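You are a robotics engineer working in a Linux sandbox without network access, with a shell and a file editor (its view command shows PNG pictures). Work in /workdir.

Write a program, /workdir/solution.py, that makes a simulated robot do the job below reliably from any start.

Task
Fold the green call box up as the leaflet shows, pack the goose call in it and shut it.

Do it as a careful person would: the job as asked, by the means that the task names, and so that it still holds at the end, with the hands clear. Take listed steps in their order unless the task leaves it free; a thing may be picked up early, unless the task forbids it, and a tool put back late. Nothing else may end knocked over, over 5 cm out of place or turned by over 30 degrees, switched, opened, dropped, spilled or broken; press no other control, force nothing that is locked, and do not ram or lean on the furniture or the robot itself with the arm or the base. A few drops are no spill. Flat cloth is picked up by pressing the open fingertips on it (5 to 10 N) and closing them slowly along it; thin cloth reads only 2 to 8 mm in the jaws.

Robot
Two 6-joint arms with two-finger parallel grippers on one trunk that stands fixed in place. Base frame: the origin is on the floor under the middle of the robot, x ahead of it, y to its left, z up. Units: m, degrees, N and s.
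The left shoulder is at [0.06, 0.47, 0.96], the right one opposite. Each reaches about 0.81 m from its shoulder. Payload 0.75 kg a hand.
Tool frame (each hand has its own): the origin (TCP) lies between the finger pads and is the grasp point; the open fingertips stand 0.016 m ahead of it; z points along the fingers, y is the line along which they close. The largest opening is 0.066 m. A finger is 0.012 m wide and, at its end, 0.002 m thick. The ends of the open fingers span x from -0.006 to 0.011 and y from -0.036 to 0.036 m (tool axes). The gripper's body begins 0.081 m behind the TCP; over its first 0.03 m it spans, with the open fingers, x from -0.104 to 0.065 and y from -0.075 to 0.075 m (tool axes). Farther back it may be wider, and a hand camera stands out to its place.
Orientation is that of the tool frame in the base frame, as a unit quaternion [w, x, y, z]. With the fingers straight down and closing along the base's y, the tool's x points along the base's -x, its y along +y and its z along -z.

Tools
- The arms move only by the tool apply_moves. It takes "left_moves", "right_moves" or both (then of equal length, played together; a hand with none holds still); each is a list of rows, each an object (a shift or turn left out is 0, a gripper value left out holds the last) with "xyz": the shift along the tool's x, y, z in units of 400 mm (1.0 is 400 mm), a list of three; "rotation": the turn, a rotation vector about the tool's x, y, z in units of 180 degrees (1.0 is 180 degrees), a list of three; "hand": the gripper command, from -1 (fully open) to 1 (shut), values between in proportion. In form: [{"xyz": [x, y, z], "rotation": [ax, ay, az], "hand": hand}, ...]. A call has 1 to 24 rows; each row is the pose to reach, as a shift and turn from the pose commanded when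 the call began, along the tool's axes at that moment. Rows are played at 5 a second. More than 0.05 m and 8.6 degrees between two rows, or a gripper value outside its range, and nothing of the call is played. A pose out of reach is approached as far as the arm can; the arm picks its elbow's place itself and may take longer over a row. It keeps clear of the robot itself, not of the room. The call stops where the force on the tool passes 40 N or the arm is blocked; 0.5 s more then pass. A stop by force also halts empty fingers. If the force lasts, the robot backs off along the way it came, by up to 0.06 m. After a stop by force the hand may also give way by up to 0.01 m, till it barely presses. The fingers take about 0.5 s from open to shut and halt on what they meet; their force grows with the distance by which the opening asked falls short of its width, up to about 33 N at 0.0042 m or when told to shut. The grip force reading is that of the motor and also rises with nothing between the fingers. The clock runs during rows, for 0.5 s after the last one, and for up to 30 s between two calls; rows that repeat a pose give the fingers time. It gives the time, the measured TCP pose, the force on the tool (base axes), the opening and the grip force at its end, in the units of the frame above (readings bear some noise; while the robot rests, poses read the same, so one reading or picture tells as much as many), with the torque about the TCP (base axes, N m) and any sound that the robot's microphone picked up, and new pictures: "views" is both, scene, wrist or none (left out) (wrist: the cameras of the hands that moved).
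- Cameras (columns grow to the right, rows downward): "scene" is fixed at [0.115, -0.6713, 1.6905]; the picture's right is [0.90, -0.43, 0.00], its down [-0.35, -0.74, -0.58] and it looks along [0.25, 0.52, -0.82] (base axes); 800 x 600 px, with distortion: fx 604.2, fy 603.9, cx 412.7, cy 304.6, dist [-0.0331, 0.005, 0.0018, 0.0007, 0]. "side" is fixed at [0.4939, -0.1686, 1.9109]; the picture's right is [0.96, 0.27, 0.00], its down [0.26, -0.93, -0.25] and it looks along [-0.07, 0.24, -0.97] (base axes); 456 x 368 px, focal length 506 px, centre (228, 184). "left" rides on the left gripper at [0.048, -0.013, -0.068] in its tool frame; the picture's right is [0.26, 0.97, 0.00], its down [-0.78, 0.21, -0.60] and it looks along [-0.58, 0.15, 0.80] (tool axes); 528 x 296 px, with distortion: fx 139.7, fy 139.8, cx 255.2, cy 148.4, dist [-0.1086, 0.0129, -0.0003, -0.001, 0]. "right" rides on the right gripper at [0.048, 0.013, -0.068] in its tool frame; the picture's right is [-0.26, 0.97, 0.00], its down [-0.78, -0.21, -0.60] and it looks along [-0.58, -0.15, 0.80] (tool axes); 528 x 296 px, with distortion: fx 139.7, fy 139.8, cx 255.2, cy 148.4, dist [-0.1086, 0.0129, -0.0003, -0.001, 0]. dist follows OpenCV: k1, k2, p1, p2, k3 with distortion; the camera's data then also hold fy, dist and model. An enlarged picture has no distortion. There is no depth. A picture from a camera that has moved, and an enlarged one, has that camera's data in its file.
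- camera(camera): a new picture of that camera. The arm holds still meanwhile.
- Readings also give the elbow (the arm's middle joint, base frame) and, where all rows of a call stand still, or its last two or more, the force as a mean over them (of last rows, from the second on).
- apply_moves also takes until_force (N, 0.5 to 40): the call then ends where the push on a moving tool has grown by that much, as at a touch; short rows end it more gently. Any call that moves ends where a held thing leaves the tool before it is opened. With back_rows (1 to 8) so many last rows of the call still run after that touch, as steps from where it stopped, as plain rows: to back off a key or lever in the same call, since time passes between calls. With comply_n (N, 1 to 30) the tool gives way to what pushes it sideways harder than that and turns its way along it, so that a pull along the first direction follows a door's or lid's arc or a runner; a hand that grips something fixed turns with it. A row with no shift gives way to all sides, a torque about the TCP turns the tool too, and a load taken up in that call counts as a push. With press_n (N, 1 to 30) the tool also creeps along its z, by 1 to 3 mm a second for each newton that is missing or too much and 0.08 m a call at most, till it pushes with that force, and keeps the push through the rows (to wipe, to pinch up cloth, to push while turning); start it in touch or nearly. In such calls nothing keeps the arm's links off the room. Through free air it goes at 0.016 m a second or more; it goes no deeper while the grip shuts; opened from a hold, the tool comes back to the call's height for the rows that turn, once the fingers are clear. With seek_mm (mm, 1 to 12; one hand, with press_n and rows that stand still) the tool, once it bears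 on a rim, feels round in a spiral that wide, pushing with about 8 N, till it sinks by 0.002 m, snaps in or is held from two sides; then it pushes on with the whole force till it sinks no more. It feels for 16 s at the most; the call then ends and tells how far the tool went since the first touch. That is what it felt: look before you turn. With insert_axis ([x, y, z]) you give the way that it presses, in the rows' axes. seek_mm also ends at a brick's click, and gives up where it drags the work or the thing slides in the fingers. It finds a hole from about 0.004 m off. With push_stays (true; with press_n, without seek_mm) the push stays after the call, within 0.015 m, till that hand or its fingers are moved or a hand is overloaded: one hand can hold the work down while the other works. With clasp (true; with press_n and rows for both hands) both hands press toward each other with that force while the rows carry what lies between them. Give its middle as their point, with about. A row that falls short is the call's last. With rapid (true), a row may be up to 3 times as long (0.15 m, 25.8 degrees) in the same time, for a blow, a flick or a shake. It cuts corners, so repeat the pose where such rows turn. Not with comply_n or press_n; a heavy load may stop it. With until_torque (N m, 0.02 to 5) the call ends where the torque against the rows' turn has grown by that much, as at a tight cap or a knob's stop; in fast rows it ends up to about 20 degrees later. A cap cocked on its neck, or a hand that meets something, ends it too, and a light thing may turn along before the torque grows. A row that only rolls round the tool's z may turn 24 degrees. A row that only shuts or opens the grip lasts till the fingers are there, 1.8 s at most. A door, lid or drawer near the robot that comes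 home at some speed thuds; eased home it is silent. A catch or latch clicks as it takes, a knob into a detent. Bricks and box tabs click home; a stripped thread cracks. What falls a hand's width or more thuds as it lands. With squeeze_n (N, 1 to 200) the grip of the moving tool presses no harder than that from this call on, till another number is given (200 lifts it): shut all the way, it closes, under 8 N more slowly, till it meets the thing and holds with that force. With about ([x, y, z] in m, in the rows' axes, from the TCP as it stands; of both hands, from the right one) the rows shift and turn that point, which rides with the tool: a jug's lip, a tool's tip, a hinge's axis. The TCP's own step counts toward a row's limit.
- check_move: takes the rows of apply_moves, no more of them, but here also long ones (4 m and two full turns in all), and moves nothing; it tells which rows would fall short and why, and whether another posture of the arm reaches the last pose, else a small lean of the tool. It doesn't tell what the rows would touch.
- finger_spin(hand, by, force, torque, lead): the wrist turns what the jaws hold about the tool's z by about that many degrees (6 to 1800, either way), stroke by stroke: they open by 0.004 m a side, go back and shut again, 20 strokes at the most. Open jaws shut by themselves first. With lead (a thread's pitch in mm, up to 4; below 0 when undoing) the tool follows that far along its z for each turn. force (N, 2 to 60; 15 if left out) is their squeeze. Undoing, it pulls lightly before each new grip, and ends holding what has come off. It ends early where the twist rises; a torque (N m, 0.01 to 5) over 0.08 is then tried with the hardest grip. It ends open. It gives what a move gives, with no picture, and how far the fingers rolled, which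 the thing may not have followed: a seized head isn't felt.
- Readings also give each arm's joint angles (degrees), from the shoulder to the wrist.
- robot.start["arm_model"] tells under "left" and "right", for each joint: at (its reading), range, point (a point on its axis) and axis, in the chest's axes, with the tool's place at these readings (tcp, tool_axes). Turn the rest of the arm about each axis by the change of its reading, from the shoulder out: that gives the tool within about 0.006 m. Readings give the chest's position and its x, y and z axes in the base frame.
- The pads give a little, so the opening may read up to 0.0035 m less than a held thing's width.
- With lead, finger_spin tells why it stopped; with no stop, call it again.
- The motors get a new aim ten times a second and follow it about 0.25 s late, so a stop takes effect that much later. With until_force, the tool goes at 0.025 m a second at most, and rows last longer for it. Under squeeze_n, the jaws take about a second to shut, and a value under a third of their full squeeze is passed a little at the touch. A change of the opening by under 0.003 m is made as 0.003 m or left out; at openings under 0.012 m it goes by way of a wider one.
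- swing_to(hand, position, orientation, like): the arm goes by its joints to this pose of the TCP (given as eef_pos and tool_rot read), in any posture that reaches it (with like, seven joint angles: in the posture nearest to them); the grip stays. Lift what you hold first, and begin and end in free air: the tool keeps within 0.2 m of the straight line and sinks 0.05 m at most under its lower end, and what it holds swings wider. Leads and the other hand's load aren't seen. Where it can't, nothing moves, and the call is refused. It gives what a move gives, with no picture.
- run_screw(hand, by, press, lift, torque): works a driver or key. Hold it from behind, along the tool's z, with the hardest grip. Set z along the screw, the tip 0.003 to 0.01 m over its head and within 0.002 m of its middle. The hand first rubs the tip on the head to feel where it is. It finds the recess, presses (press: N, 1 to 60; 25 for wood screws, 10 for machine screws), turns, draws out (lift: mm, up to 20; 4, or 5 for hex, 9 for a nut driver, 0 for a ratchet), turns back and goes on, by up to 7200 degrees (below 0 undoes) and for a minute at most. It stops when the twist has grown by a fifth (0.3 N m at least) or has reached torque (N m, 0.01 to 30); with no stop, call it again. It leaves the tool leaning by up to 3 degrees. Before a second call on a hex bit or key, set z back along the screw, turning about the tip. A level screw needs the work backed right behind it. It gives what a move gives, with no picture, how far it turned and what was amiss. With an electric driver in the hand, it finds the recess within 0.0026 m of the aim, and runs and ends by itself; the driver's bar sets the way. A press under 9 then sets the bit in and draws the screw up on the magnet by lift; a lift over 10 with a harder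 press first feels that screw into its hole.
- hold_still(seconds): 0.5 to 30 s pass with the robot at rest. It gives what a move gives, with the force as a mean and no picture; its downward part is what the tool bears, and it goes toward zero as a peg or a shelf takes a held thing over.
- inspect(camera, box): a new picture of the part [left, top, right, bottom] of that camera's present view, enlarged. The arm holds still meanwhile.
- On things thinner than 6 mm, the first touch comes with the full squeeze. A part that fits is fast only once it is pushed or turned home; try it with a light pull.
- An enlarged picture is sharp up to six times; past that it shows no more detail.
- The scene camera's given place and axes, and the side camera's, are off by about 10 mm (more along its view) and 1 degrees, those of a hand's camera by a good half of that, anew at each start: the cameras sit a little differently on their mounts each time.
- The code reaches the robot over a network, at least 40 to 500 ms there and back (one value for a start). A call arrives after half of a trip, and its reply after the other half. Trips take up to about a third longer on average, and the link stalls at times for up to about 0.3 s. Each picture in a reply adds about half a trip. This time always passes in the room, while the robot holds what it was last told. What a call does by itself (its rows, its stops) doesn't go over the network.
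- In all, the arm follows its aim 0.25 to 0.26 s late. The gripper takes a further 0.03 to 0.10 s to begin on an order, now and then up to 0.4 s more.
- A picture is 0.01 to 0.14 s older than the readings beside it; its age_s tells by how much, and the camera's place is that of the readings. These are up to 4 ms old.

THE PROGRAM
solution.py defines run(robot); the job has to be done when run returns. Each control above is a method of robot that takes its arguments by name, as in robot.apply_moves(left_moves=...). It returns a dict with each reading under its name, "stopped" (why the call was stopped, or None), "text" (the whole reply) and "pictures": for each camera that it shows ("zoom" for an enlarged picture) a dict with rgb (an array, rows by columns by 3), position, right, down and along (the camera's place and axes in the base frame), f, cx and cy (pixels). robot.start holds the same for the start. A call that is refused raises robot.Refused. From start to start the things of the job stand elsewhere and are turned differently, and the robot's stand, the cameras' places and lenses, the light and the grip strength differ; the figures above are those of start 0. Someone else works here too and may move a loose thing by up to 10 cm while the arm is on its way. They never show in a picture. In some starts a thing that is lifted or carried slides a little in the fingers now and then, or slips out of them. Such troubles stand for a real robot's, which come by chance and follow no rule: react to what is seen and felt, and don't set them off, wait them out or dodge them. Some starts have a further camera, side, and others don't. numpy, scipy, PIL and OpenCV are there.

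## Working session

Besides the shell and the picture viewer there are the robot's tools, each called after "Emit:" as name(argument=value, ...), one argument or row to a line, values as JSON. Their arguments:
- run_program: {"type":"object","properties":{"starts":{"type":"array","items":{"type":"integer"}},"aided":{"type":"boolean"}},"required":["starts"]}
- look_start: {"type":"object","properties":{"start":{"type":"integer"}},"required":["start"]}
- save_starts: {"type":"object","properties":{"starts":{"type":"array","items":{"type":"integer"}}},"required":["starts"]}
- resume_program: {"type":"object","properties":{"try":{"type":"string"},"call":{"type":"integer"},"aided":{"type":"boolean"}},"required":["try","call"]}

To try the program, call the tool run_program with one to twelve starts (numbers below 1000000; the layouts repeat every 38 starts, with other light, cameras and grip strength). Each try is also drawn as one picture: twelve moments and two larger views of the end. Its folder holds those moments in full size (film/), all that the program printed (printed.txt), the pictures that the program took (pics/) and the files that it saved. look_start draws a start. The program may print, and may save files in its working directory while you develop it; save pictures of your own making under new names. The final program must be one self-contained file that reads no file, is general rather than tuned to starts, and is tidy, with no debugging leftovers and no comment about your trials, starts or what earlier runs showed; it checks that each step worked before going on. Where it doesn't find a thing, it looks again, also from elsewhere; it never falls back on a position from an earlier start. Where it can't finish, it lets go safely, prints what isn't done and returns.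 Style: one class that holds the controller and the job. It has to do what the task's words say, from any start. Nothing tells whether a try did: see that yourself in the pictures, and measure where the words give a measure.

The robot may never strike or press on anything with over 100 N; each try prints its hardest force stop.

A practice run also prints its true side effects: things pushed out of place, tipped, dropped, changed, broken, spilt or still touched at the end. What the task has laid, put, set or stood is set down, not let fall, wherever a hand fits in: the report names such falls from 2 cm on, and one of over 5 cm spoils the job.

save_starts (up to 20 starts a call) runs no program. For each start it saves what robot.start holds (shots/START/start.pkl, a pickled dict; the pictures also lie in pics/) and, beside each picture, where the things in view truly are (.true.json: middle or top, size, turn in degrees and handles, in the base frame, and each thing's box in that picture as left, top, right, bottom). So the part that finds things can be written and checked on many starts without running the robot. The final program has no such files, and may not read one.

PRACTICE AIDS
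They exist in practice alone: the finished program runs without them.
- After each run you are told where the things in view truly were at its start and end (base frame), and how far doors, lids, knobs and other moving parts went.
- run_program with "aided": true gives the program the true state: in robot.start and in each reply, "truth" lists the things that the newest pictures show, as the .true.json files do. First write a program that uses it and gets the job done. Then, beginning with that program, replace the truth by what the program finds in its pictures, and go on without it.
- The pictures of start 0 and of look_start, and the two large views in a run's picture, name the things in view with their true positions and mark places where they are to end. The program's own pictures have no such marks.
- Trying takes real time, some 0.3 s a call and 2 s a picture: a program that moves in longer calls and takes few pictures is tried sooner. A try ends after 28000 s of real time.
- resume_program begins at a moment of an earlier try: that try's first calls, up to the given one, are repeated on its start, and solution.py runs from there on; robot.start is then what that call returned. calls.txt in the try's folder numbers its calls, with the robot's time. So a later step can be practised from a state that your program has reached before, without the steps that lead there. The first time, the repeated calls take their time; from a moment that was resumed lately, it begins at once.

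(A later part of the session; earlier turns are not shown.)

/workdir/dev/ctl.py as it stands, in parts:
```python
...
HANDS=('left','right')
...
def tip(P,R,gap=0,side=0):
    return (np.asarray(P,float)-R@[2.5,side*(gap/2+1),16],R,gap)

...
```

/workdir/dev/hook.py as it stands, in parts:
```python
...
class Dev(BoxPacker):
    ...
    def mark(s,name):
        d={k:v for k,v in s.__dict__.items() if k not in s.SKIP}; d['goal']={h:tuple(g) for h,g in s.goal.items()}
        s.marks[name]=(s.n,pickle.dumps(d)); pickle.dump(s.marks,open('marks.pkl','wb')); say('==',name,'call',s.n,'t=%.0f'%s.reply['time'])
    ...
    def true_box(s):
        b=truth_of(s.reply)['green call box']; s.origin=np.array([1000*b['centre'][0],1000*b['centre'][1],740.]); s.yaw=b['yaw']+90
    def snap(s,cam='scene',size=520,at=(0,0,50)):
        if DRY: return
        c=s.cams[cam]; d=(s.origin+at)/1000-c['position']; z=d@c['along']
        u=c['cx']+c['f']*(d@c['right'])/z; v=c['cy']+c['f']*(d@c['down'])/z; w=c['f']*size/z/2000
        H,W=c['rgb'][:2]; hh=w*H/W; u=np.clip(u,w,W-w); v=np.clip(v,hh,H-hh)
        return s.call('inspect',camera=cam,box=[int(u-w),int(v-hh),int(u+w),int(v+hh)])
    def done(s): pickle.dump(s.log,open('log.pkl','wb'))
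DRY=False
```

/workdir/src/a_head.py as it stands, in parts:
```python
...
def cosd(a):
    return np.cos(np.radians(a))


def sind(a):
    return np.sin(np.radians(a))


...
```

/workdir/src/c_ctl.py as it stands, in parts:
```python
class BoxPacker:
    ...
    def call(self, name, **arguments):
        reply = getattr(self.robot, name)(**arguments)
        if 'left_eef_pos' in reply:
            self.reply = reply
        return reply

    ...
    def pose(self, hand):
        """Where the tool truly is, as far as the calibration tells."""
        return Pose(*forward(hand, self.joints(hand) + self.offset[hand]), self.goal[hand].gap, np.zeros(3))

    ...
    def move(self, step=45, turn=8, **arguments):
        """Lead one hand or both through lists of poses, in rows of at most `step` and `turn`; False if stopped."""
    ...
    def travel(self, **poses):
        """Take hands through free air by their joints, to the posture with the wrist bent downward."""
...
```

```bash
cd /workdir && cat src/c_ctl.py && cat dev/hook.py && cat dev/mk.py && cat dev/dry.py
```

```text
class BoxPacker:
    """The controller of both arms and the job."""

    def __init__(self, robot):
        self.robot = robot
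        self.reply = robot.start
        self.offset = {h: np.zeros(6) for h in HANDS}
        self.way = {h: np.zeros(6) for h in HANDS}
        self.command = {h: self.reading(h) for h in HANDS}
        self.goal = {h: Pose(*self.reading(h), OPEN, np.zeros(3)) for h in HANDS}
        self.origin, self.yaw = None, 0.0

    # ---------------------------------------------------------------- the arms

    def call(self, name, **arguments):
        reply = getattr(self.robot, name)(**arguments)
        if 'left_eef_pos' in reply:
            self.reply = reply
        return reply

    def reading(self, hand):
        w, *xyz = self.reply[hand + '_tool_rot']
        return 1000 * np.array(self.reply[hand + '_eef_pos']), Rotation.from_quat(xyz + [w]).as_matrix()

    def joints(self, hand):
        """The six joint readings, refined by the finer reading of the TCP."""
        q = np.delete(np.array(self.reply[hand + '_joint angles'], float), 2)
        J = np.radians(jacobian(hand, q))
        return q + J.T @ np.linalg.solve(J @ J.T + 2 * np.eye(3), self.reading(hand)[0] - forward(hand, q)[0])

    def pose(self, hand):
        """Where the tool truly is, as far as the calibration tells."""
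        return Pose(*forward(hand, self.joints(hand) + self.offset[hand]), self.goal[hand].gap, np.zeros(3))

    def gap(self, hand):
        return 1000 * self.reply[hand + '_finger_gap']

    def move(self, step=45, turn=8, **arguments):
        """Lead one hand or both through lists of poses, in rows of at most `step` and `turn`; False if stopped."""
        routes = {h: arguments.pop(h) for h in HANDS if h in arguments}
        paths = {h: [self.goal[h]] for h in routes}
        for i in range(max(map(len, routes.values()))):
            legs = {h: (paths[h][-1], route[min(i, len(route) - 1)]) for h, route in routes.items()}
            size = max(max(np.linalg.norm(b.p - a.p) / step, np.linalg.norm(turn_of(a.R.T @ b.R)) / turn)
                       for a, b in legs.values())
            count = max(1, int(np.ceil(size - 1e-6)))
            for h, (a, b) in legs.items():
                paths[h] += [blend(a, b, (k + 1) / count) for k in range(count)]
        return self.play({h: self.aims(h, path) for h, path in paths.items()}, **arguments)

    def aims(self, hand, path):
        """For each pose after the first, the pose to command so that the soft joints get there."""
        q, way, held, rows = self.joints(hand), self.way[hand], None, []
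        for pose in path:
            q = inverse(hand, pose.p, pose.R, q + self.offset[hand])
            if q is None:
                raise Trouble('the %s arm cannot reach its work' % hand)
            q = q - self.offset[hand]
            target = q + strain(hand, q, pose.push)
            if held is None:
                held = target
                continue
            moved = np.abs(target - held) > 0.06
            way, held = np.where(moved, np.sign(target - held), way), np.where(moved, target, held)
            rows.append((Pose(*forward(hand, target - trail(hand, q, way)), pose.gap, pose.push), pose, way))
        return rows

    def play(self, rows, **options):
        """Send rows of (command, goal, way), split to the size and number that a call takes."""
        steps = {h: [] for h in rows}
        last = {h: Pose(*self.command[h], self.goal[h].gap, np.zeros(3)) for h in rows}
        for row in zip(*rows.values()):
            size = max(max(np.linalg.norm(r[0].p - last[h].p) / 49.5,
                           np.linalg.norm(turn_of(last[h].R.T @ r[0].R)) / 8.55) for h, r in zip(rows, row))
            count = max(1, int(np.ceil(size)))
            for h, r in zip(rows, row):
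                steps[h] += [(blend(last[h], r[0], (k + 1) / count), r[1], r[2]) for k in range(count)]
                last[h] = r[0]
        total = max(map(len, steps.values()))
        for first in range(0, total, 24):
            moves = {}
            for h in steps:
                part, (p, R) = steps[h][first:first + 24], self.command[h]
                moves[h + '_moves'] = [dict(xyz=(R.T @ (c.p - p) / 400).tolist(),
                                            rotation=(turn_of(R.T @ c.R) / 180).tolist(),
                                            hand=float(np.clip(1 - 2 * c.gap / OPEN, -1, 1))) for c, _, _ in part]
                self.command[h], self.goal[h], self.way[h] = part[-1][0][:2], part[-1][1], part[-1][2]
            reply = self.call('apply_moves', **moves, **options)
            if reply['stopped'] or 'out of reach' in reply['text']:
                for h in steps:
                    self.command[h], self.goal[h], self.way[h] = self.reading(h), self.pose(h), np.zeros(6)
                return False
        return True

    def travel(self, **poses):
        """Take hands through free air by their joints, to the posture with the wrist bent downward."""
        ends = {h: inverse(h, pose.p, pose.R, np.array([45, 30, 100, 0, 120, 0.0])) for h, pose in poses.items()}
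        if any(q is None for q in ends.values()):
            raise Trouble('an arm cannot reach its work')
        starts = {h: self.joints(h) + self.offset[h] for h in poses}
        count = 1
        while True:
            paths = {h: [Pose(*forward(h, starts[h] + k / count * (ends[h] - starts[h])), pose.gap, np.zeros(3))
                         for k in range(count + 1)] for h, pose in poses.items()}
            size = max(max(np.linalg.norm(b.p - a.p) / 47, np.linalg.norm(turn_of(a.R.T @ b.R)) / 8.3,
                           np.abs(ends[h] - starts[h]).max() / count / 12)
                       for h, path in paths.items() for a, b in zip(path, path[1:]))
            if size <= 1:
                return self.play({h: self.aims(h, path) for h, path in paths.items()})
            count = max(count + 1, int(count * size))

    def wait(self, seconds):
        self.call('hold_still', seconds=seconds)

    def tip(self, hand, point, R, gap=0.0, finger=0, push=(0, 0, 0), depth=0.0):
        """The pose that puts a fingertip (+1 or -1 along the tool's y, 0 between them) at a point of the box frame.

        With `depth` the place that far up the fingers goes there instead.
        """
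        mirror = np.diag([1.0, SIDE[hand], 1.0])
        axes = rz(self.yaw) @ mirror
        tcp = np.asarray(point, float) - R @ [2.5, finger * gap / 2, 16 - depth]
        return Pose(self.origin + axes @ tcp, axes @ R @ mirror, float(gap), axes @ np.asarray(push, float))

    def shifted(self, hand, by, gap=None):
        """The hand's goal, moved in the box frame and with no push."""
        goal = self.goal[hand]
        by = rz(self.yaw) @ np.multiply(by, [1, SIDE[hand], 1])
        return Pose(goal.p + by, goal.R, goal.gap if gap is None else gap, np.zeros(3))

# ------------------------------------------------------------------ development harness
import pickle, time, base64, zlib
_out=open('out.txt','w')
def say(*a): print(*a,file=_out,flush=True)
def fmt(v,k=0): return '['+' '.join('%.*f'%(k,x) for x in v)+']'
SHORT={'front wall':'F','back wall':'B','lid':'Lid','tuck flap':'T'}
for _a in('left','right'):
    for _n,_k in(('front ear','fe'),('back ear','be'),('outer wall','o'),('wall top','t'),('inner wall','i'),('lid wing','w')): SHORT[_a+' '+_n]=_a[0].upper()+_k
def truth_of(r): return {t['name']:t for t in r.get('truth',[])}
class Dev(BoxPacker):
    SKIP=('robot','reply','log','marks','shown')
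    def __init__(s,robot):
        super().__init__(robot); s.n=0; s.log=[]; s.marks={}; s.shown={}; s.cams={k:{a:(b if a!='rgb' else b.shape) for a,b in v.items()} for k,v in robot.start.get('pictures',{}).items()}
        if STATE: s.__dict__.update(pickle.loads(zlib.decompress(base64.b64decode(STATE)))); s.goal={h:Pose(*g) for h,g in s.goal.items()}
    def mark(s,name):
        d={k:v for k,v in s.__dict__.items() if k not in s.SKIP}; d['goal']={h:tuple(g) for h,g in s.goal.items()}
        s.marks[name]=(s.n,pickle.dumps(d)); pickle.dump(s.marks,open('marks.pkl','wb')); say('==',name,'call',s.n,'t=%.0f'%s.reply['time'])
    def local(s,h):
        P=s.pose(h); return rz(s.yaw).T@(P.p+P.R@[2.5,0,16]-s.origin)*[1,SIDE[h],1]
    def call(s,name,**k):
        r=super().call(name,**k); s.n+=1
        s.log.append((s.n,name,{a:b for a,b in k.items() if not a.endswith('moves')},{a:b for a,b in r.items() if a!='pictures'},dict(s.command),{h:tuple(g) for h,g in s.goal.items()}))
        if name in('apply_moves','hold_still','swing_to'):
            o='#%d'%s.n
            for h in HANDS:
                if h+'_moves' in k and s.origin is not None:
                    P=s.pose(h); g=s.goal[h]; e=rz(s.yaw).T@(P.p-g.p)*[1,SIDE[h],1]
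                    o+=' %s%s e%s'%(h[0].upper(),fmt(s.local(h)),fmt(e))
                    if g.gap<12: o+=' g%.1f'%s.gap(h)
                    if np.linalg.norm(r[h+'_wrist_force'])>17: o+=' F%d'%np.linalg.norm(r[h+'_wrist_force'])
            T=truth_of(r); now={SHORT[n[15:]]:round(t['now']) for n,t in sorted(T.items()) if 'now' in t}
            b=T.get('green call box')
            if b: now['box']=(*[round(1000*x) for x in b['centre']],round(b['yaw']+90))+((b['tilt'],) if b['tilt'] else ())
            o+=' |'+''.join(' %s=%s'%(a,str(v).replace(' ','')) for a,v in now.items() if s.shown.get(a,0)!=v); s.shown.update(now)
            extra=[l for l in r['text'].split('\n') if any(w in l for w in('sound','heard','reach','clear of','stopped','short'))]
            say(o,*[l[:170] for l in extra])
        return r
    def true_box(s):
        b=truth_of(s.reply)['green call box']; s.origin=np.array([1000*b['centre'][0],1000*b['centre'][1],740.]); s.yaw=b['yaw']+90
    def snap(s,cam='scene',size=520,at=(0,0,50)):
        if DRY: return
        c=s.cams[cam]; d=(s.origin+at)/1000-c['position']; z=d@c['along']
        u=c['cx']+c['f']*(d@c['right'])/z; v=c['cy']+c['f']*(d@c['down'])/z; w=c['f']*size/z/2000
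        H,W=c['rgb'][:2]; hh=w*H/W; u=np.clip(u,w,W-w); v=np.clip(v,hh,H-hh)
        return s.call('inspect',camera=cam,box=[int(u-w),int(v-hh),int(u+w),int(v+hh)])
    def done(s): pickle.dump(s.log,open('log.pkl','wb'))
DRY=False
import sys,pickle,base64,zlib,glob
# mk.py exp.py [run mark]: solution.py = src + harness + experiment
src=''.join(open(f).read() for f in sorted(glob.glob('src/*.py')) if 'z_' not in f)+open('dev/hook.py').read()
state=None;mark=None
if len(sys.argv)>2:
    run=glob.glob('runs/'+sys.argv[2]+'*')[0]; mark=sys.argv[3]; n,d=pickle.load(open(run+'/marks.pkl','rb'))[mark]
    state=base64.b64encode(zlib.compress(d)).decode(); print('resume',run[5:],'call',n)
src+='STATE=%r\nMARK=%r\n'%(state,mark)
open('solution.py','w').write(src+open('dev/'+sys.argv[1]).read())
# dry run of solution.py on a kinematic stand-in: reach, joint limits, clearances to table, deck and the other hand
import sys,pickle,numpy as np,os
from scipy.spatial import cKDTree
start=pickle.load(open('shots/%s/start.pkl'%(sys.argv[1] if len(sys.argv)>1 else 8),'rb'))
import json; start['truth']=json.load(open('shots/%s/pics/000_scene.true.json'%(sys.argv[1] if len(sys.argv)>1 else 8)))['things']
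src=open('solution.py').read(); os.makedirs('/tmp/dry',exist_ok=True); os.chdir('/tmp/dry'); G={}; exec(src,G); G['DRY']=True; G['say']=lambda *a:print(*a) if a[0]=='==' else None
globals().update({k:G[k] for k in 'forward inverse linkage turn_by Rotation LIMITS HANDS Dev'.split()})
def boxpts(x,y,z,d=8):
    g=np.stack(np.meshgrid(*[np.linspace(a,b,max(2,int(abs(b-a)/d)+1)) for a,b in(x,y,z)]),-1).reshape(-1,3); return g
def hand_pts(h,gap):
    P=[boxpts((-20,20),(-75,75),(-70,-95)),boxpts((20,35),(-40,40),(-90,-95)),boxpts((-30,25),(-28,28),(-95,-165)),boxpts((-104,-60),(-22,22),(-92,-130)),boxpts((-60,-30),(-15,15),(-110,-130)),
       boxpts((45,65),np.array([-23,-3])*(1 if h=='left' else -1),(-68,-88)),boxpts((-35,35),(-35,35),(-165,-235),12)]
    F=[]
    for t in np.arange(8,88,6):
        w=min(6+.34*t,27); a=.09*t; b=min(2+.37*t,24)
        for s in(1,-1): F+=[[2.5+x,s*(gap/2+y),16-t] for x in(-w,0,w) for y in(a,b)]
    return np.vstack(P),np.array(F)
class Fake:
    class Refused(Exception): pass
    def __init__(s):
        s.start=start; s.t=0; s.n=0; s.q={h:np.delete(np.array(start[h+'_joint angles']),2) for h in HANDS}; s.gap={h:66. for h in HANDS}; s.dev=None
    def state(s):
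        r=dict(stopped=None,text='',time=s.t,pictures={},truth=start['truth'])
        for h in HANDS:
            p,R=forward(h,s.q[h]); x=Rotation.from_matrix(R).as_quat()
            r.update({h+'_eef_pos':p/1000,h+'_tool_rot':[x[3],*x[:3]],h+'_joint angles':np.insert(s.q[h],2,0),h+'_finger_gap':max(s.gap[h],3)/1000,h+'_wrist_force':np.zeros(3),h+'_gripper_force':0})
        return r
    def hold_still(s,seconds): s.t+=seconds; s.n+=1; return s.state()
    def camera(s,**k): s.n+=1; return s.state()
    inspect=camera
    def apply_moves(s,**k):
        s.n+=1; rows={h:k[h+'_moves'] for h in HANDS if h+'_moves' in k}; base={h:forward(h,s.q[h]) for h in rows}; worst={}
        def note(key,v,lim):
            if v<lim: worst[key]=min(worst.get(key,1e9),v)
        N=len(next(iter(rows.values())))
        for i in range(N):
            for h in rows:
                r=rows[h][i]; p,R=base[h]; q=inverse(h,p+R@np.array(r['xyz'])*400,R@turn_by(np.array(r['rotation'])*180),s.q[h])
                if q is None: note(h+' unreachable',0,1); continue
                note(h+' jump',-np.abs(q-s.q[h]).max(),-20); s.q[h]=q; s.gap[h]=33*(1-r['hand'])
                m=np.minimum(q-LIMITS[0],LIMITS[1]-q); note('%s limit j%d'%(h,m.argmin()),m.min(),6); note(h+' singular',abs(q[4]),14)
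            W={}
            for h in HANDS:
                q=s.q[h]+s.dev.offset[h]; p,R,pts,_=linkage(h,q); B,F=hand_pts(h,s.gap[h]); B=p+B@R.T; F=p+F@R.T; W[h]=np.vstack([B,F])
                if h in rows:
                    note(h+' table',B[:,2].min()-740,10); X=W[h]; note(h+' deck',np.maximum(X[:,0]-180,X[:,2]-835).min(),15)
            note('hands',cKDTree(W['left']).query(W['right'],distance_upper_bound=40)[0].min(),22)
        s.t+=.2*N+.7
        if worst: print('  #%d'%s.dev.n,{a:round(float(b)) for a,b in worst.items()})
        return s.state()
f=Fake(); init=Dev.__init__
def init2(s,robot):
    init(s,robot); f.dev=s
    if G['STATE']:
        for h in HANDS: f.q[h]=inverse(h,*s.command[h],np.array([45,30,100,0,120,0.])); f.gap[h]=s.goal[h].gap
        s.reply=f.state()
Dev.__init__=init2; Dev.true_box=(lambda s,tb=Dev.true_box:tb(s) if s.origin is None else None)
G['run'](f); print('time %.0f calls %d'%(f.t,f.n))
```

View /workdir/shots/8/pics/000_scene.png

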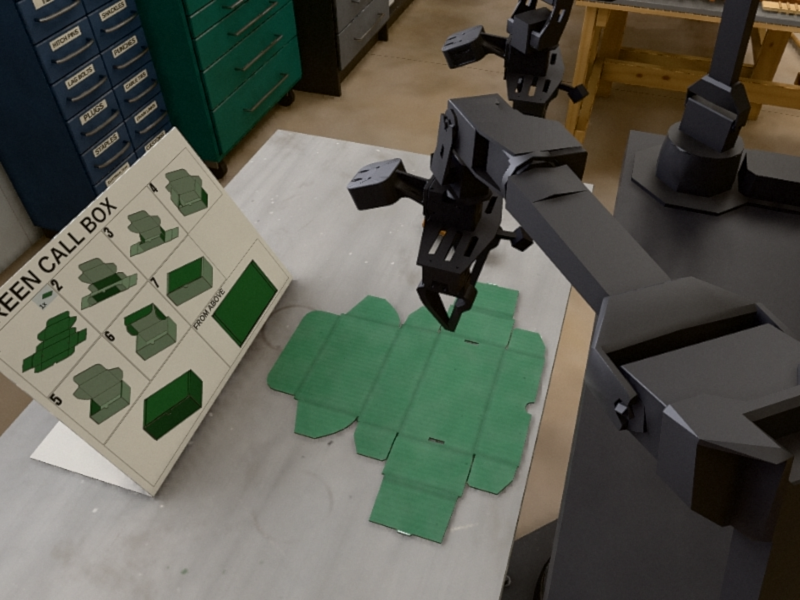

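```bash
cd /workdir && cat shots/8/pics/000_scene.true.json | python3 -c "
import json,sys
d=json.load(sys.stdin)
for t in d['things']: print(t)
" | cut -c1-420; cat dev/vis0.py; cat dev/cal2.py; ls runs
```

```text
{'name': 'green call box', 'centre': [0.348, 0.035, 0.741], 'size': [0.196, 0.103, 0.003], 'yaw': -90.0, 'tilt': 0, 'foot_top_z': [0.74, 0.743], 'box': [398, 332, 506, 457]}
{'name': 'goose call', 'centre': [0.434, -0.28, 0.756], 'size': [0.132, 0.032, 0.032], 'yaw': -23.0, 'tilt': 0, 'foot_top_z': [0.74, 0.772], 'box': [422, 221, 490, 252]}
{'name': 'green call box inside', 'top': [0.352, 0.035, 0.743], 'size': [0.152, 0.076], 'yaw': -90.0}
{'name': 'green call box left outer wall', 'centre': [0.348, 0.164, 0.741], 'moves': 'turns', 'axis': [1.0, 0.0, 0.0], 'pivot': [0.348, 0.133, 0.741], 'now': -0.0, 'shut_open': [90.0, 0.0], 'box': [381, 435, 472, 497]}
{'name': 'green call box left front ear', 'centre': [0.267, 0.153, 0.741], 'handles': [[0.271, 0.169, 0.741]], 'moves': 'turns', 'axis': [1.0, 0.0, 0.0], 'pivot': [0.265, 0.13, 0.741], 'now': -0.0, 'shut_open': [90.0, 0.0], 'box': [467, 454, 517, 495]}
{'name': 'green call box left wall top', 'centre': [0.348, 0.198, 0.741], 'moves': 'turns', 'axis': [1.0, 0.0, 0.0], 'pivot': [0.348, 0.194, 0.741], 'now': -0.0, 'shut_open': [90.0, 0.0], 'box': [383, 474, 458, 500]}
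{'name': 'green call box left back ear', 'centre': [0.428, 0.152, 0.741], 'handles': [[0.424, 0.169, 0.741]], 'moves': 'turns', 'axis': [1.0, 0.0, 0.0], 'pivot': [0.43, 0.13, 0.741], 'now': 0.0, 'shut_open': [90.0, 0.0], 'box': [353, 421, 397, 462]}
{'name': 'green call box front wall', 'centre': [0.266, 0.035, 0.741], 'moves': 'turns', 'axis': [0.0, 1.0, 0.0], 'pivot': [0.296, 0.035, 0.741], 'now': 0.0, 'shut_open': [90.0, 0.0], 'box': [473, 349, 545, 468]}
{'name': 'green call box left inner wall', 'centre': [0.348, 0.231, 0.741], 'handles': [[0.348, 0.253, 0.741]], 'moves': 'turns', 'axis': [1.0, 0.0, 0.0], 'pivot': [0.348, 0.201, 0.741], 'now': -0.0, 'shut_open': [90.0, 0.0], 'box': [369, 479, 457, 544]}
{'name': 'green call box right inner wall', 'centre': [0.347, -0.161, 0.741], 'handles': [[0.347, -0.183, 0.741]], 'moves': 'turns', 'axis': [-1.0, 0.0, 0.0], 'pivot': [0.347, -0.131, 0.741], 'now': -0.0, 'shut_open': [90.0, 0.0], 'box': [454, 282, 519, 316]}
{'name': 'green call box right wall top', 'centre': [0.347, -0.128, 0.741], 'moves': 'turns', 'axis': [-1.0, 0.0, 0.0], 'pivot': [0.347, -0.124, 0.741], 'now': -0.0, 'shut_open': [90.0, 0.0], 'box': [453, 303, 513, 319]}
{'name': 'green call box back wall', 'centre': [0.43, 0.035, 0.741], 'moves': 'turns', 'axis': [0.0, -1.0, 0.0], 'pivot': [0.399, 0.035, 0.741], 'now': -0.0, 'shut_open': [90.0, 0.0], 'box': [357, 324, 440, 434]}
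{'name': 'green call box right outer wall', 'centre': [0.347, -0.094, 0.741], 'moves': 'turns', 'axis': [-1.0, 0.0, 0.0], 'pivot': [0.347, -0.063, 0.741], 'now': -0.0, 'shut_open': [90.0, 0.0], 'box': [440, 305, 515, 348]}
{'name': 'green call box right front ear', 'centre': [0.267, -0.082, 0.741], 'handles': [[0.271, -0.099, 0.741]], 'moves': 'turns', 'axis': [-1.0, 0.0, 0.0], 'pivot': [0.265, -0.06, 0.741], 'now': -0.0, 'shut_open': [90.0, 0.0], 'box': [507, 328, 545, 358]}
{'name': 'green call box left lid wing', 'centre': [0.51, 0.144, 0.741], 'handles': [[0.52, 0.166, 0.741]], 'moves': 'turns', 'axis': [1.0, 0.0, 0.0], 'pivot': [0.508, 0.122, 0.741], 'now': 0.0, 'shut_open': [90.0, 0.0], 'box': [294, 400, 357, 439]}
{'name': 'green call box right back ear', 'centre': [0.428, -0.083, 0.741], 'handles': [[0.424, -0.1, 0.741]], 'moves': 'turns', 'axis': [-1.0, 0.0, 0.0], 'pivot': [0.43, -0.06, 0.741], 'now': 0.0, 'shut_open': [90.0, 0.0], 'box': [404, 306, 441, 333]}
import numpy as np, cv2, json, pickle, glob
from scipy.spatial.transform import Rotation as Rot
from scipy.ndimage import map_coordinates
from scipy.optimize import least_squares
HALF=[(-112,10.5),(-112,95),(-110,95),(-108.5,117),(-95.5,141.8),(-57,141.8),None,(52.7,143),(52.7,159.3),(48.6,159.3),(48.3,166),(45.6,224.3),(10,224.3),None,(-10,224.3),(-45.6,224.3),(-48.3,166),(-48.6,159.3),(-52.7,159.3),(-52.7,143),None,
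 (57,141.8),(95.5,141.8),(108.5,117),(110,95),None,(116,93),(120.5,104),(128,115),(141,127),(156.5,138.3),(187,138.3),(204.5,87),(212,87),(212,82),(244,82),(253,80),(260,75),(264.5,68),(266,60),(266,0)]
def outline(step=4.):
    P=[];N=[]
    for a,b in zip(HALF,HALF[1:]):
        if a is None or b is None: continue
        a,b=np.array(a,float),np.array(b,float); L=np.linalg.norm(b-a)
        if L<7: continue
        n=max(1,int((L-5)/step)); 
        for t in (np.linspace(2.5,L-2.5,n+1) if L>12 else [L/2]):
            p=a+(b-a)*t/L; d=(b-a)/L
            for s in(1,-1): P.append([p[0],s*p[1],3.]); N.append([d[0],s*d[1],0])
    return np.array(P)/1000,np.array(N)
def inside_mask():
    pts=[(-112,0)]+[p for p in HALF[:6]]+[(-52.7,143),(-52.7,159.3),(-48.6,159.3),(-45.6,224.3),(45.6,224.3),(48.6,159.3),(52.7,159.3),(52.7,143)]+[p for p in HALF[21:] if p]
    return np.array(pts+[(u,-v) for u,v in pts[::-1]],np.float32)
POLY=inside_mask()
OP,OT=outline()
ON=np.c_[OT[:,1],-OT[:,0],0*OT[:,0]]
for i in range(len(OP)):
    q=(OP[i]+.0015*ON[i])*1000
    if cv2.pointPolygonTest(POLY,(float(q[0]),float(q[1])),False)>0: ON[i]*=-1
def camR(c): return np.column_stack([c['right'],c['down'],c['along']])
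def pix(c,X):
    x=X[...,0]/X[...,2]; y=X[...,1]/X[...,2]
    if c.get('dist') is not None:
        k1,k2,p1,p2,k3=c['dist']; r=x*x+y*y; f=1+k1*r+k2*r*r+k3*r**3
        x,y=x*f+2*p1*x*y+p2*(r+2*x*x),y*f+p1*(r+2*y*y)+2*p2*x*y
    return np.stack([c['f']*x+c['cx'],c.get('fy',c['f'])*y+c['cy']],-1)
def green(rgb):
    a=rgb.astype(np.float32); return a[...,1]-.7*a[...,0]-.3*a[...,2]
def edges(c,G,V,Rc,pc,P,N,reach,off=-.5):
    X=(P-pc)@Rc; ok=(X[:,2]>.03)&(np.hypot(X[:,0],X[:,1])<2.3*X[:,2])
    idx=np.where(ok)[0]; X=X[ok]; uv=pix(c,X)
    T=np.cross(N[ok],[0,0,1]); t=pix(c,X+1e-3*T@Rc)-uv; t/=np.linalg.norm(t,axis=1)[:,None]; n=np.c_[t[:,1],-t[:,0]]
    n*=np.sign(((pix(c,X+1e-3*N[ok]@Rc)-uv)*n).sum(1))[:,None]
    s=np.arange(-reach-4,reach+4.01,.5)
    S=uv[:,None]+s[None,:,None]*n[:,None]+off
    g=map_coordinates(G,[S[...,1],S[...,0]],order=1,cval=np.nan); v=map_coordinates(V,[S[...,1],S[...,0]],order=1,cval=np.nan)
    out=[]
    for k in range(len(idx)):
        d=g[k,:-6]-g[k,6:]; d=np.nan_to_num(d[5:-5],nan=-1); j=np.argmax(d)+8
        if d.max()<12 or j<8 or j>len(s)-9: continue
        hi,lo=g[k,j-8:j-4].mean(),g[k,j+5:j+9].mean()
        if not(hi-lo>18) or not v[k,j+5:j+9].mean()>.9*v[k,j-8:j-4].mean(): continue
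        e=s[j-5]-.25+.5*np.clip((g[k,j-5:j+6]-lo)/(hi-lo),-.2,1.2).sum()
        out.append((idx[k],*(uv[k]+e*n[k]),*n[k]))
    return np.array(out).reshape(-1,5)
def fitcam(c,rgb,o,B,reaches=(16,10,5,3,2)):
    G=cv2.GaussianBlur(green(rgb),(0,0),.6); V=rgb.astype(np.float32).mean(2)
    P=o+OP@B.T; N=ON@B.T; R0=camR(c); p0=np.array(c['position']); x=np.zeros(6)
    get=lambda x:(Rot.from_rotvec(x[:3]).as_matrix()@R0,p0+x[3:])
    for reach in reaches:
        E=edges(c,G,V,*get(x),P,N,reach)
        if len(E)<20: return None
        i=E[:,0].astype(int)
        def res(x):
            R,p=get(x); return np.r_[((pix(c,(P[i]-p)@R)-E[:,1:3])*E[:,3:]).sum(1),x[:3]/.05*reach/4,x[3:]/.01*reach/4]
        r=least_squares(res,x,loss='cauchy',f_scale=max(.5,reach/4),x_scale=[1,1,1,.2,.2,.2]); x=r.x
    return get(x),E,r.fun[:-6],np.sqrt(np.diag(np.linalg.inv(r.jac.T@r.jac)))*.4
import sys; sys.path.insert(0,'dev')
from vis0 import *; from kin import *
D=pickle.load(open(sys.argv[1]+'/cal.pkl','rb'))
def axes(h,q):
    q=np.radians(q); s=SG[h]; A=[];P=[]
    A.append([0,0,s]);P.append(SH[h]); R=Rz(s*q[0]); A.append(R[:,1]);P.append(SH[h]); R=R@Ry(q[1]); e=SH[h]+R@[.05955,0,.3]
    A.append(R[:,1]);P.append(e); R=R@Ry(q[2]-np.pi/2); w=e+R@[.3,0,0]; A.append(s*R[:,0]);P.append(w); R=R@Rx(s*q[3]); A.append(R[:,1]);P.append(w); R=R@Ry(q[4]); A.append(s*R[:,0]);P.append(w)
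    return np.array(A,float),np.array(P)
def grav(h,q):
    p,R,e,w=fk(h,q,True); A,P=axes(h,q)
    M=[(1,.8,SH[h]+.7*(e-SH[h])),(2,.32,e+.35*(w-e)),(3,.41,e+.88*(w-e)),(4,.12,w+.05*R[:,2]),(5,.85,p+R@[-.018,0,-.095])]
    return np.array([sum(A[j]@np.cross(x-P[j],[0,0,-9.81*m]) for k,m,x in M if k>=j) for j in range(6)])
for h in('left','right'):
    S=[d for d in D if d['h']==h]
    for d in S:
        d['q']=min(ik(h,d['pt'],d['Rt']),key=lambda q:np.abs(q-d['q']).sum()); d['g']=grav(h,d['q'])
        d['e']=d['q']-min(ik(h,*d['cmd']),key=lambda q:np.abs(q-d['q']).sum())
    def model(x,d,mode):
        q=d['q']+x[:6]
        if mode>0: q=q+x[12:18]*d['g']
        if mode>1: q=q+x[18:24]*np.tanh(d['g']/.02)
        if mode>2: q=q+x[24:30]*d['e']
        p,R=fk(h,q); pc=d['Rt'].T@(np.array(d['c']['position'])-d['pt']); Rc=d['Rt'].T@camR(d['c'])
        return p+R@(pc+x[6:9]/1000),R@Rot.from_rotvec(np.radians(x[9:12])).as_matrix()@Rc
    def res(x,mode):
        o=[]
        for d in S:
            p,R=model(x,d,mode); dR=d['Rc']@R.T; tip=d['pt']+d['Rt']@[0,0,.016]
            o+=[(d['pc']+dR@(tip-p)-tip)*1000,np.degrees(Rot.from_matrix(dR).as_rotvec())*3]
        return np.r_[np.concatenate(o),x[:9]/10,x[9:]/3]
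    for mode in range(4):
        r=least_squares(res,np.zeros(30),args=(mode,)); e=r.fun[:-30].reshape(-1,6)
        print(h,mode,'rms',np.round(np.sqrt((e**2).mean(0))/[1,1,1,3,3,3],2)); print('   ',*[np.round(r.x[i:i+6],2) for i in range(0,12+6*mode,6)])
003_start10
004_start26
005_start8
006_start8
007_start8
008_start8
009_start8
010_start8
011_start8
012_start12
012_start14
012_start18
012_start4
012_start5
012_start8
```

```bash
cd /workdir && cat dev/e6.py dev/e7.py; cat dev/ctl.py | head -80; ls runs/011_start8 runs/010_start8; head -c 2500 runs/010_start8/out.txt
```

```text
def run(robot):
    c=Ctl(robot); restore(c); o,B=truebox(robot.start); t0=time.time()
    W=lambda u,v,w:o+B@np.array([u,v,w])
    def tp():
        p,R=c.pose('left'); return B.T@(p+R@[2.5,500*c.last['left_finger_gap'],16]-o)
    Rr=B@Rx(20)@DOWN
    c.move(right=[tip(W(0,0,20),Rr),tip(W(0,-45,20),Rr),tip(W(0,-45,-5),Rr)],step=12); st(c,'right')
    Rl=B@Rx(-40)@DOWN; g=30
    c.move(left=[tip(W(25,233,10),Rl,g,1)]); c.call('camera',camera='left'); o,B=truebox(c.last)
    c.move(left=[tip(W(25,231,.5),Rl,g,1)],step=3); st(c,'left',fmt(tp()))
    for v,w in ((224,.5),(219,.5),(214,2),(208,8)):
        c.move(left=[tip(W(25,v,w),Rl,g,1)],step=2); st(c,'left',fmt(tp()))
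    c.call('inspect',camera='left',box=[200,100,330,173])
    P=lambda a,r=108:tip(W(25,98+r*cosd(a),r*sind(a)),Rl,g,1)
    for a in (10,15,20,25,30,40,50,40,30,20,10,30,50,70,90,80,70,60,50,40,30,20,60,90,105,120,105,90,80,70,60,50,40):
        c.move(left=[P(a,108-a/8)],step=8); st(c,'left',a)
        if a in (90,): c.call('camera',camera='left')
    c.call('hold_still',seconds=10); st(c,'left','10s')
    save(c)
def run(robot):
    c=Ctl(robot); restore(c); o,B=truebox(robot.start); t0=time.time()
    W=lambda u,v,w:o+B@np.array([u,v,w])
    Rr=B@Rx(25)@DOWN; Rl=B@Rx(-40)@DOWN
    c.move(right=[tip(W(0,-45,20),Rr),tip(W(110,-70,20),Rr),tip(W(110,-70,-2),Rr)],left=[tip(W(25,225,110),Rl,30,1),tip(W(0,225,110),Rl,0,1)]); st(c,'left','free')
    P=lambda a,r=108:tip(W(0,98+r*cosd(a)+3*sind(a),1.5+r*sind(a)-3*cosd(a)),Rl,0,0)
    c.move(left=[P(45,115),P(70,100),P(90,60),P(105,50),P(120,50)],step=15); st(c,'left',120)
    c.call('camera',camera='left')
    c.call('hold_still',seconds=15); st(c,'left','15s')
    back=[P(100,50),P(90,70),P(70,110),P(50,125),P(45,135)]
    c.move(left=back,step=15); st(c,'left','rel')
    c.call('hold_still',seconds=5); st(c,'left','5s')
    c.move(left=[P(70,100),P(90,60),P(105,50),P(120,50),P(135,50),P(150,50)],step=15); st(c,'left',150)
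    c.move(left=[P(120,50)]+back,step=15); st(c,'left','rel')
    c.move(left=[P(70,100),P(90,60),P(105,50),P(120,50),P(135,50),P(150,50),P(165,50)],step=15); st(c,'left',165)
    for a in (172,178,184): c.move(left=[P(a,50)],step=4); st(c,'left',a)
    c.call('camera',camera='left')
    c.move(left=[P(150,50),P(120,50)]+back,step=15); st(c,'left','rel')
    c.call('hold_still',seconds=10); st(c,'left','10s')
    save(c)
import numpy as np, json, pickle, time
import cv2
from scipy.spatial.transform import Rotation as Rot
from scipy.ndimage import map_coordinates
from scipy.optimize import least_squares

HANDS=('left','right')
SIDE={'left':1,'right':-1}
SHOULDER={h:np.array([60.,470.*SIDE[h],960.]) for h in HANDS}
UPPER=np.array([59.55,0,300.]); FORE=300.; WRIST=199.7
TOOL0=np.array([[0,0,1.],[0,1,0],[-1,0,0]])
def unit(v):
    v=np.asarray(v,float); return v/np.linalg.norm(v)
def cosd(a): return np.cos(np.radians(a))
def sind(a): return np.sin(np.radians(a))
def Rz(a): c,s=cosd(a),sind(a); return np.array([[c,-s,0],[s,c,0],[0,0,1.]])
def Ry(a): c,s=cosd(a),sind(a); return np.array([[c,0,s],[0,1,0],[-s,0,c]])
def Rx(a): c,s=cosd(a),sind(a); return np.array([[1,0,0],[0,c,-s],[0,s,c]])
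def rotv(v): return Rot.from_rotvec(np.asarray(v,float),degrees=True).as_matrix()
def logR(R): return Rot.from_matrix(R).as_rotvec(degrees=True)
def frame(z,y):
    z=unit(z); y=np.asarray(y,float); y=unit(y-z*(y@z)); return np.column_stack([np.cross(y,z),y,z])
DOWN=frame([0,0,-1],[0,1,0])
def fk(h,q,links=False):
    s=-SIDE[h]
    R=Rz(s*q[0])@Ry(q[1]); e=SHOULDER[h]+R@UPPER
    R=R@Ry(q[2]-90); w=e+FORE*R[:,0]
    R=R@Rx(s*q[3])@Ry(q[4])@Rx(s*q[5])
    return (w+WRIST*R[:,0],R@TOOL0)+((e,w) if links else ())
def ik(h,p,R,near):
    s=-SIDE[h]; w=p-WRIST*R[:,2]-SHOULDER[h]
    a=np.degrees(np.arctan2(w[1],w[0])); r=np.hypot(w[0],w[1]); d=np.hypot(r,w[2]); L=np.linalg.norm(UPPER)
    if d>L+FORE-.1: return None
    el=np.degrees(np.arctan2(w[2],r)+np.arccos((L*L+d*d-FORE**2)/(2*L*d)))
    q1=90-el-np.degrees(np.arctan2(UPPER[0],UPPER[2]))
    pitch=np.degrees(np.arctan2(L*sind(el)-w[2],r-L*cosd(el)))
    M=(Rz(a)@Ry(pitch)).T@R@TOOL0.T
    out=[]
    for g in(1,-1):
        q=np.r_[s*a,q1,pitch-q1+90,np.degrees([s*np.arctan2(g*M[1,0],-g*M[2,0]),g*np.arccos(np.clip(M[0,0],-1,1)),s*np.arctan2(g*M[0,1],g*M[0,2])])]
        out.append(near+(q-near+180)%360-180)
    return min(out,key=lambda q:np.abs(q-near).sum())
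def weight(h,q):
    p,R,e,w=fk(h,q,True); S=SHOULDER[h]; out=unit(np.r_[(w-S)[:2],0])
    M=[(.8,S+.7*(e-S)),(.32,e+.35*(w-e)),(.41,e+.88*(w-e)),(.12,w+50*R[:,2]),(.85,p+R@[-18,0,-95])]
    return sum(m*(x-S)@out for m,x in M)*.00981, sum(m*(x-e)@out for m,x in M[1:])*.00981
def tip(P,R,gap=0,side=0):
    return (np.asarray(P,float)-R@[2.5,side*(gap/2+1),16],R,gap)

class Ctl:
    def __init__(s,robot):
        s.r=robot; s.last=robot.start; s.n=0; s.log=[]
        s.off={h:np.zeros(6) for h in HANDS}
        s.cmd={h:s.read(h) for h in HANDS}
        s.goal={h:s.read(h)+(66.,) for h in HANDS}
        s.way={h:np.zeros(6) for h in HANDS}
        s.drag={h:np.array([[-.1,.02,.02,-.3,-.4,-.25],[.12,.225,.3,.3,.1,.25]]) for h in HANDS}
    def read(s,h):
        q=s.last[h+'_tool_rot']; return 1000*np.array(s.last[h+'_eef_pos']),Rot.from_quat(list(q[1:])+[q[0]]).as_matrix()
    def joints(s,h):
        q=np.delete(np.array(s.last[h+'_joint angles'],float),2); p=s.read(h)[0]
        J=np.column_stack([(fk(h,q+.01*e)[0]-fk(h,q)[0])/.01 for e in np.eye(6)])
        return q+J.T@np.linalg.solve(J@J.T+2*np.eye(3),p-fk(h,q)[0])
    def pose(s,h): return fk(h,s.joints(h)+s.off[h])
    def call(s,name,**k):
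        r=getattr(s.r,name)(**k); s.n+=1
        if 'left_eef_pos' in r: s.last=r
        s.log.append((s.n,name,{a:b for a,b in k.items() if not a.endswith('moves')},{a:b for a,b in r.items() if a!='pictures'},dict(s.cmd),dict(s.goal),dict(way=dict(s.way),off=dict(s.off))))
        return r
    def lag(s,h,q,way):
        g=np.ones(6); g[1:3]=weight(h,q); a,b=s.drag[h]
        return g*((a+b)/2+way*(a-b)/2)
    def swing(s,h,p,R,like=None):
        q=Rot.from_matrix(R).as_quat(); k={} if like is None else dict(like=[float(x) for x in np.insert(like,2,0)])
        s.call('swing_to',hand=h,position=(np.asarray(p)/1000).tolist(),orientation=[float(q[i]) for i in(3,0,1,2)],**k)
        s.cmd[h]=(np.asarray(p,float),R); s.goal[h]=s.pose(h)+(s.goal[h][2],); s.way[h]=np.zeros(6)
    def move(s,step=30,turn=7,**k):
        ways={h:k.pop(h) for h in HANDS if h in k}
        n=max(map(len,ways.values())); path={h:[] for h in ways}; cur={h:s.goal[h] for h in ways}
        for i in range(n):
runs/010_start8:
calls.txt
film
film.png
log.pkl
out.txt
pics
printed.txt
solution.py

runs/011_start8:
calls.txt
film
film.png
log.pkl
out.txt
pics
printed.txt
solution.py
 #73 r err [3.1 3.4 6.7] F [-7 -12 12] gap 0.0 Li=0.8 Lt=1.0 | 351 39 741 -1
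[24.7 229.8 0.9] #76 l err [-0.2 -0.3 -0.4] F [-8 2 10] gap 29.6 Li=0.8 Lt=1.0 | 351 40 741 -1
[26.5 227.5 1.3] #77 l err [1.7 4.5 -0.0] F [-8 9 15] gap 29.6 Li=0.8 Lt=1.0 | 351 40 741 -1
[27.7 225.3 1.0] #78 l err [3.0 7.1 -0.2] F [-7 5 5] gap 29.8 Li=0.8 Lt=1.0 | 351 40 741 -1
[25.7 215.7 2.6] #79 l err [0.7 2.4 -0.1] F [1 2 -7] gap 30.0 Li=1.5 Lo=3.9 Lt=1.8 | 351 40 741 -1
[24.7 210.1 7.4] #80 l err [-0.1 2.7 -1.2] F [-0 2 -8] gap 30.0 Li=3.0 Lo=6.6 Lt=3.5 | 352 40 741 -1
10 #82 l err [1.1 4.6 -0.1] F [-1 2 -8] gap 30.0 Li=5.9 Lo=9.0 Lt=6.5 | 352 40 741 -1
15 #83 l err [0.5 1.8 0.0] F [-1 1 -9] gap 30.0 Li=6.4 Lo=13.5 Lt=7.3 | 352 40 741 -1
20 #84 l err [0.2 2.3 -0.2] F [0 1 -10] gap 30.0 Li=7.2 Lo=16.7 Lt=8.2 | 352 40 741 -1
25 #85 l err [0.4 3.0 -1.7] F [-2 1 -9] gap 30.0 Li=7.9 Lo=19.4 Lt=8.8 | 352 40 741 -1
30 #86 l err [0.5 2.7 -0.7] F [-1 2 -10] gap 30.0 Li=7.9 Lo=24.2 Lt=8.8 | 352 40 741 -1
40 #87 l err [0.8 3.4 -1.0] F [-1 1 -9] gap 30.0 Li=7.6 Lo=33.2 Lt=8.6 | 352 40 741 -1
50 #88 l err [1.1 2.8 -0.9] F [-1 2 -8] gap 30.0 Li=7.4 Lo=43.6 Lt=8.3 | 352 40 741 -1
40 #89 l err [0.9 0.5 -0.6] F [2 -0 5] gap 29.8 Li=4.8 Lo=37.2 Lt=5.4 | 352 40 741 -1
30 #90 l err [0.2 -0.0 -0.1] F [2 -0 4] gap 29.8 Li=3.9 Lo=29.7 Lt=4.2 | 352 40 741 -1
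20 #91 l err [0.6 -0.3 -0.4] F [3 0 4] gap 29.8 Li=2.4 Lo=23.0 Lt=2.5 | 352 40 741 -1
10 #92 l err [0.6 -0.0 0.2] F [2 -1 5] gap 29.8 Li=1.4 Lo=18.4 Lt=1.3 | 352 40 741 -1
30 #93 l err [-0.2 1.4 -0.7] F [-1 1 -9] gap 29.8 Li=2.4 Lo=30.5 Lt=2.9 | 352 40 741 -1
50 #94 l err [-0.1 2.4 0.3] F [-1 1 -9] gap 30.0 Li=3.9 Lo=47.1 Lt=4.8 | 352 41 741 -1
70 #95 l err [1.6 2.9 0.7] F [-1 1 -8] gap 30.0 Li=4.0 Lo=66.6 Lt=5.0 | 352 41 741 -1
90 #96 l err [1.5 1.6 0.1] F [-6 4 3] gap 30.0 Li=3.8 Lo=87.8 Lt=4.7 | 352 41 741 -1
80 #98 l err [0.0 0.8 0.3] F [10 -6 -5] gap 29.8 Li=3.7 Lo=78.5 Lt=4.2 | 352 41 741 -1
70 #99 l err [0.1 -0.1 1.0] F [10 -6 -6] gap 29.8 Li=3.1 Lo=69.5 Lt=3.5 | 352 41 741 -1
60 #100 l err [-0.5 -0.4 1.4] F [10 -6 -6] gap 29.8 Li=2.5 Lo=60.3 Lt=2.7 | 352 41 741 -1
50 #101 l err [-0.3 -0.2 -0.4] F [3 -1 3] gap 29.8 Li=1.8 Lo=50.0 Lt=1.9 | 352 41 741 -1
40 #102 l err [0.9 -0.8 -0.9] F [2 -2 6] gap 29.8 Li=1.4 Lo=43.1 Lt=1.4 | 353 41 741 -1
30 #103 l err [1.4 1.2 0.6] F [3 -1 5] gap 29.8 Li=1.4 Lo=43.1 Lt=1.4 | 353 41 741 -1
20 #104 l err [-0.0 -0.1 0.7] F [2 -1 4] gap 29.8 Li=0.9 Lo=35.3 Lt=0.7 | 353 41 741 -1
60 #105 l err [-0.3 2.4 0.6]
```

```bash
cd /workdir && cat > dev/s1.py <<'EOF'
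def polar(hinge, r, a):
    return hinge + r*cosd(a), 1.5 + r*sind(a)
def run(robot):
    c=Dev(robot); c.offset={'left':np.array([1.16,.55,-.64,-2.62,.07,.9]),'right':np.array([.42,.36,-.42,-1.25,-.12,-2.7])}
    c.goal={h:c.pose(h) for h in HANDS}
    if DRY: c.true_box()
    else: c.call('camera',camera='scene'); c.true_box()
    H=aim(-45)@ry(-30)
    n=np.array([cosd(19),sind(19),0]); E=np.array([200.5,98.7,0])
    R=ry(0)@rz(19)@aim(-90,30,8)
    lift=lambda p,push=(0,0,0),d=0:c.tip('left',p,R,30,1,push,d)
    c.travel(right=c.tip('right',(0,25,70),H,60),left=lift(E+9*n+[0,0,70]))
    c.move(right=[c.tip('right',(0,25,15),H,60)],left=[lift(E+9*n+[0,0,15])])
    c.mark('hover')
    c.move(right=[c.tip('right',(0,25,3),H,60,push=(0,0,-12))],left=[lift(E+8*n+[0,0,3],(0,0,-1))],step=4)
    c.move(left=[lift(E+[0,0,3]+2*n,(0,0,-1))],step=3)
    c.move(left=[lift(E+[0,0,3],-8*n)],step=3)
    c.snap()
    for a in (3,6,10,15,20,25,30,35,40):
        u,w=polar(51.5,149,a); f=ry(-a)@(-7*n+[0,0,1.5])
        c.move(left=[lift((u,E[1],w+1.5),f)],step=8)
    c.snap()
    c.mark('lifted')
    c.done()
EOF
python3 dev/mk.py s1.py && python3 dev/dry.py 8
```

```text
== hover call 2 t=4
== lifted call 14 t=17
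time 17 calls 14
```

Emit:
run_program(
  starts=[8],
  aided=true,
)

```text
start 8: the program ran to its end; ended at 20 s after 17 calls; force stops 0; side effects: call box is still touched; picture: runs/013_start8/film.png
truly, at the start (base frame, m): green call box middle [0.348, 0.035, 0.741], turned -90.0 degrees; goose call middle [0.434, -0.28, 0.756], turned -23.0 degrees; green call box inside top [0.352, 0.035, 0.743], turned -90.0 degrees; green call box left outer wall middle [0.348, 0.164, 0.741], turned to -0.0 degrees (shut 90.0, open 0.0); green call box left front ear middle [0.267, 0.153, 0.741], turned to -0.0 degrees (shut 90.0, open 0.0); green call box left wall top middle [0.348, 0.198, 0.741], turned to -0.0 degrees (shut 90.0, open 0.0); green call box left back ear middle [0.428, 0.152, 0.741], turned to 0.0 degrees (shut 90.0, open 0.0); green call box front wall middle [0.266, 0.035, 0.741], turned to 0.0 degrees (shut 90.0, open 0.0); green call box left inner wall middle [0.348, 0.231, 0.741], turned to -0.0 degrees (shut 90.0, open 0.0); green call box right inner wall middle [0.347, -0.161, 0.741], turned to -0.0 degrees (shut 90.0, open 0.0); green call box right wall top middle [0.347, -0.128, 0.741], turned to -0.0 degrees (shut 90.0, open 0.0); green call box back wall middle [0.43, 0.035, 0.741], turned to -0.0 degrees (shut 90.0, open 0.0); green call box right outer wall middle [0.347, -0.094, 0.741], turned to -0.0 degrees (shut 90.0, open 0.0); green call box right front ear middle [0.267, -0.082, 0.741], turned to -0.0 degrees (shut 90.0, open 0.0); green call box left lid wing middle [0.51, 0.144, 0.741], turned to 0.0 degrees (shut 90.0, open 0.0); green call box right back ear middle [0.428, -0.083, 0.741],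 turned to 0.0 degrees (shut 90.0, open 0.0)
truly, at the end (base frame, m): green call box middle [0.348, 0.035, 0.741], turned -90.0 degrees; goose call middle [0.434, -0.28, 0.756], turned -23.0 degrees; green call box inside top [0.352, 0.035, 0.743], turned -90.0 degrees; green call box front wall middle [0.266, 0.036, 0.742], turned to 0.0 degrees (shut 90.0, open 0.0); green call box back wall middle [0.43, 0.035, 0.741], turned to 0.0 degrees (shut 90.0, open 0.0); green call box right outer wall middle [0.348, -0.094, 0.741], turned to 0.0 degrees (shut 90.0, open 0.0); green call box right front ear middle [0.267, -0.082, 0.742], turned to 0.0 degrees (shut 90.0, open 0.0); green call box left lid wing middle [0.511, 0.145, 0.742], turned to -0.0 degrees (shut 90.0, open 0.0); green call box right back ear middle [0.428, -0.082, 0.741], turned to 0.0 degrees (shut 90.0, open 0.0); green call box left back ear middle [0.429, 0.153, 0.742], turned to 0.0 degrees (shut 90.0, open 0.0); green call box right wall top middle [0.348, -0.127, 0.742], turned to -0.0 degrees (shut 90.0, open 0.0); green call box lid middle [0.51, 0.035, 0.742], turned to -0.0 degrees (shut 90.0, open 0.0); green call box left outer wall middle [0.348, 0.164, 0.741], turned to 0.0 degrees (shut 90.0, open 0.0); green call box right inner wall middle [0.348, -0.16, 0.742], turned to -0.0 degrees (shut 90.0, open 0.0); green call box left front ear middle [0.267, 0.153, 0.742], turned to 0.0 degrees (shut 90.0, open 0.0); green call box tuck flap middle [0.587, 0.035, 0.742], turned to -0.0 degrees (shut 90.0, open 0.0)
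truly, parts that move: green call box left outer wall turns from 90 (shut) to 0 (open) degrees: -0 at the start, -0 to -0 on the way, 0 at the end; green call box left front ear turns from 90 (shut) to 0 (open) degrees: -0 at the start, -0 to -0 on the way, 0 at the end; green call box left wall top turns from 90 (shut) to 0 (open) degrees: -0 at the start, -0 to -0 on the way, -0 at the end; green call box left back ear turns from 90 (shut) to 0 (open) degrees: 0 at the start, 0 to 0 on the way, 0 at the end; green call box front wall turns from 90 (shut) to 0 (open) degrees: 0 at the start, 0 to 0 on the way, 0 at the end; green call box left inner wall turns from 90 (shut) to 0 (open) degrees: -0 at the start, -0 to -0 on the way, -0 at the end; green call box right inner wall turns from 90 (shut) to 0 (open) degrees: -0 at the start, -0 to -0 on the way, -0 at the end; green call box right wall top turns from 90 (shut) to 0 (open) degrees: -0 at the start, -0 to -0 on the way, -0 at the end
```

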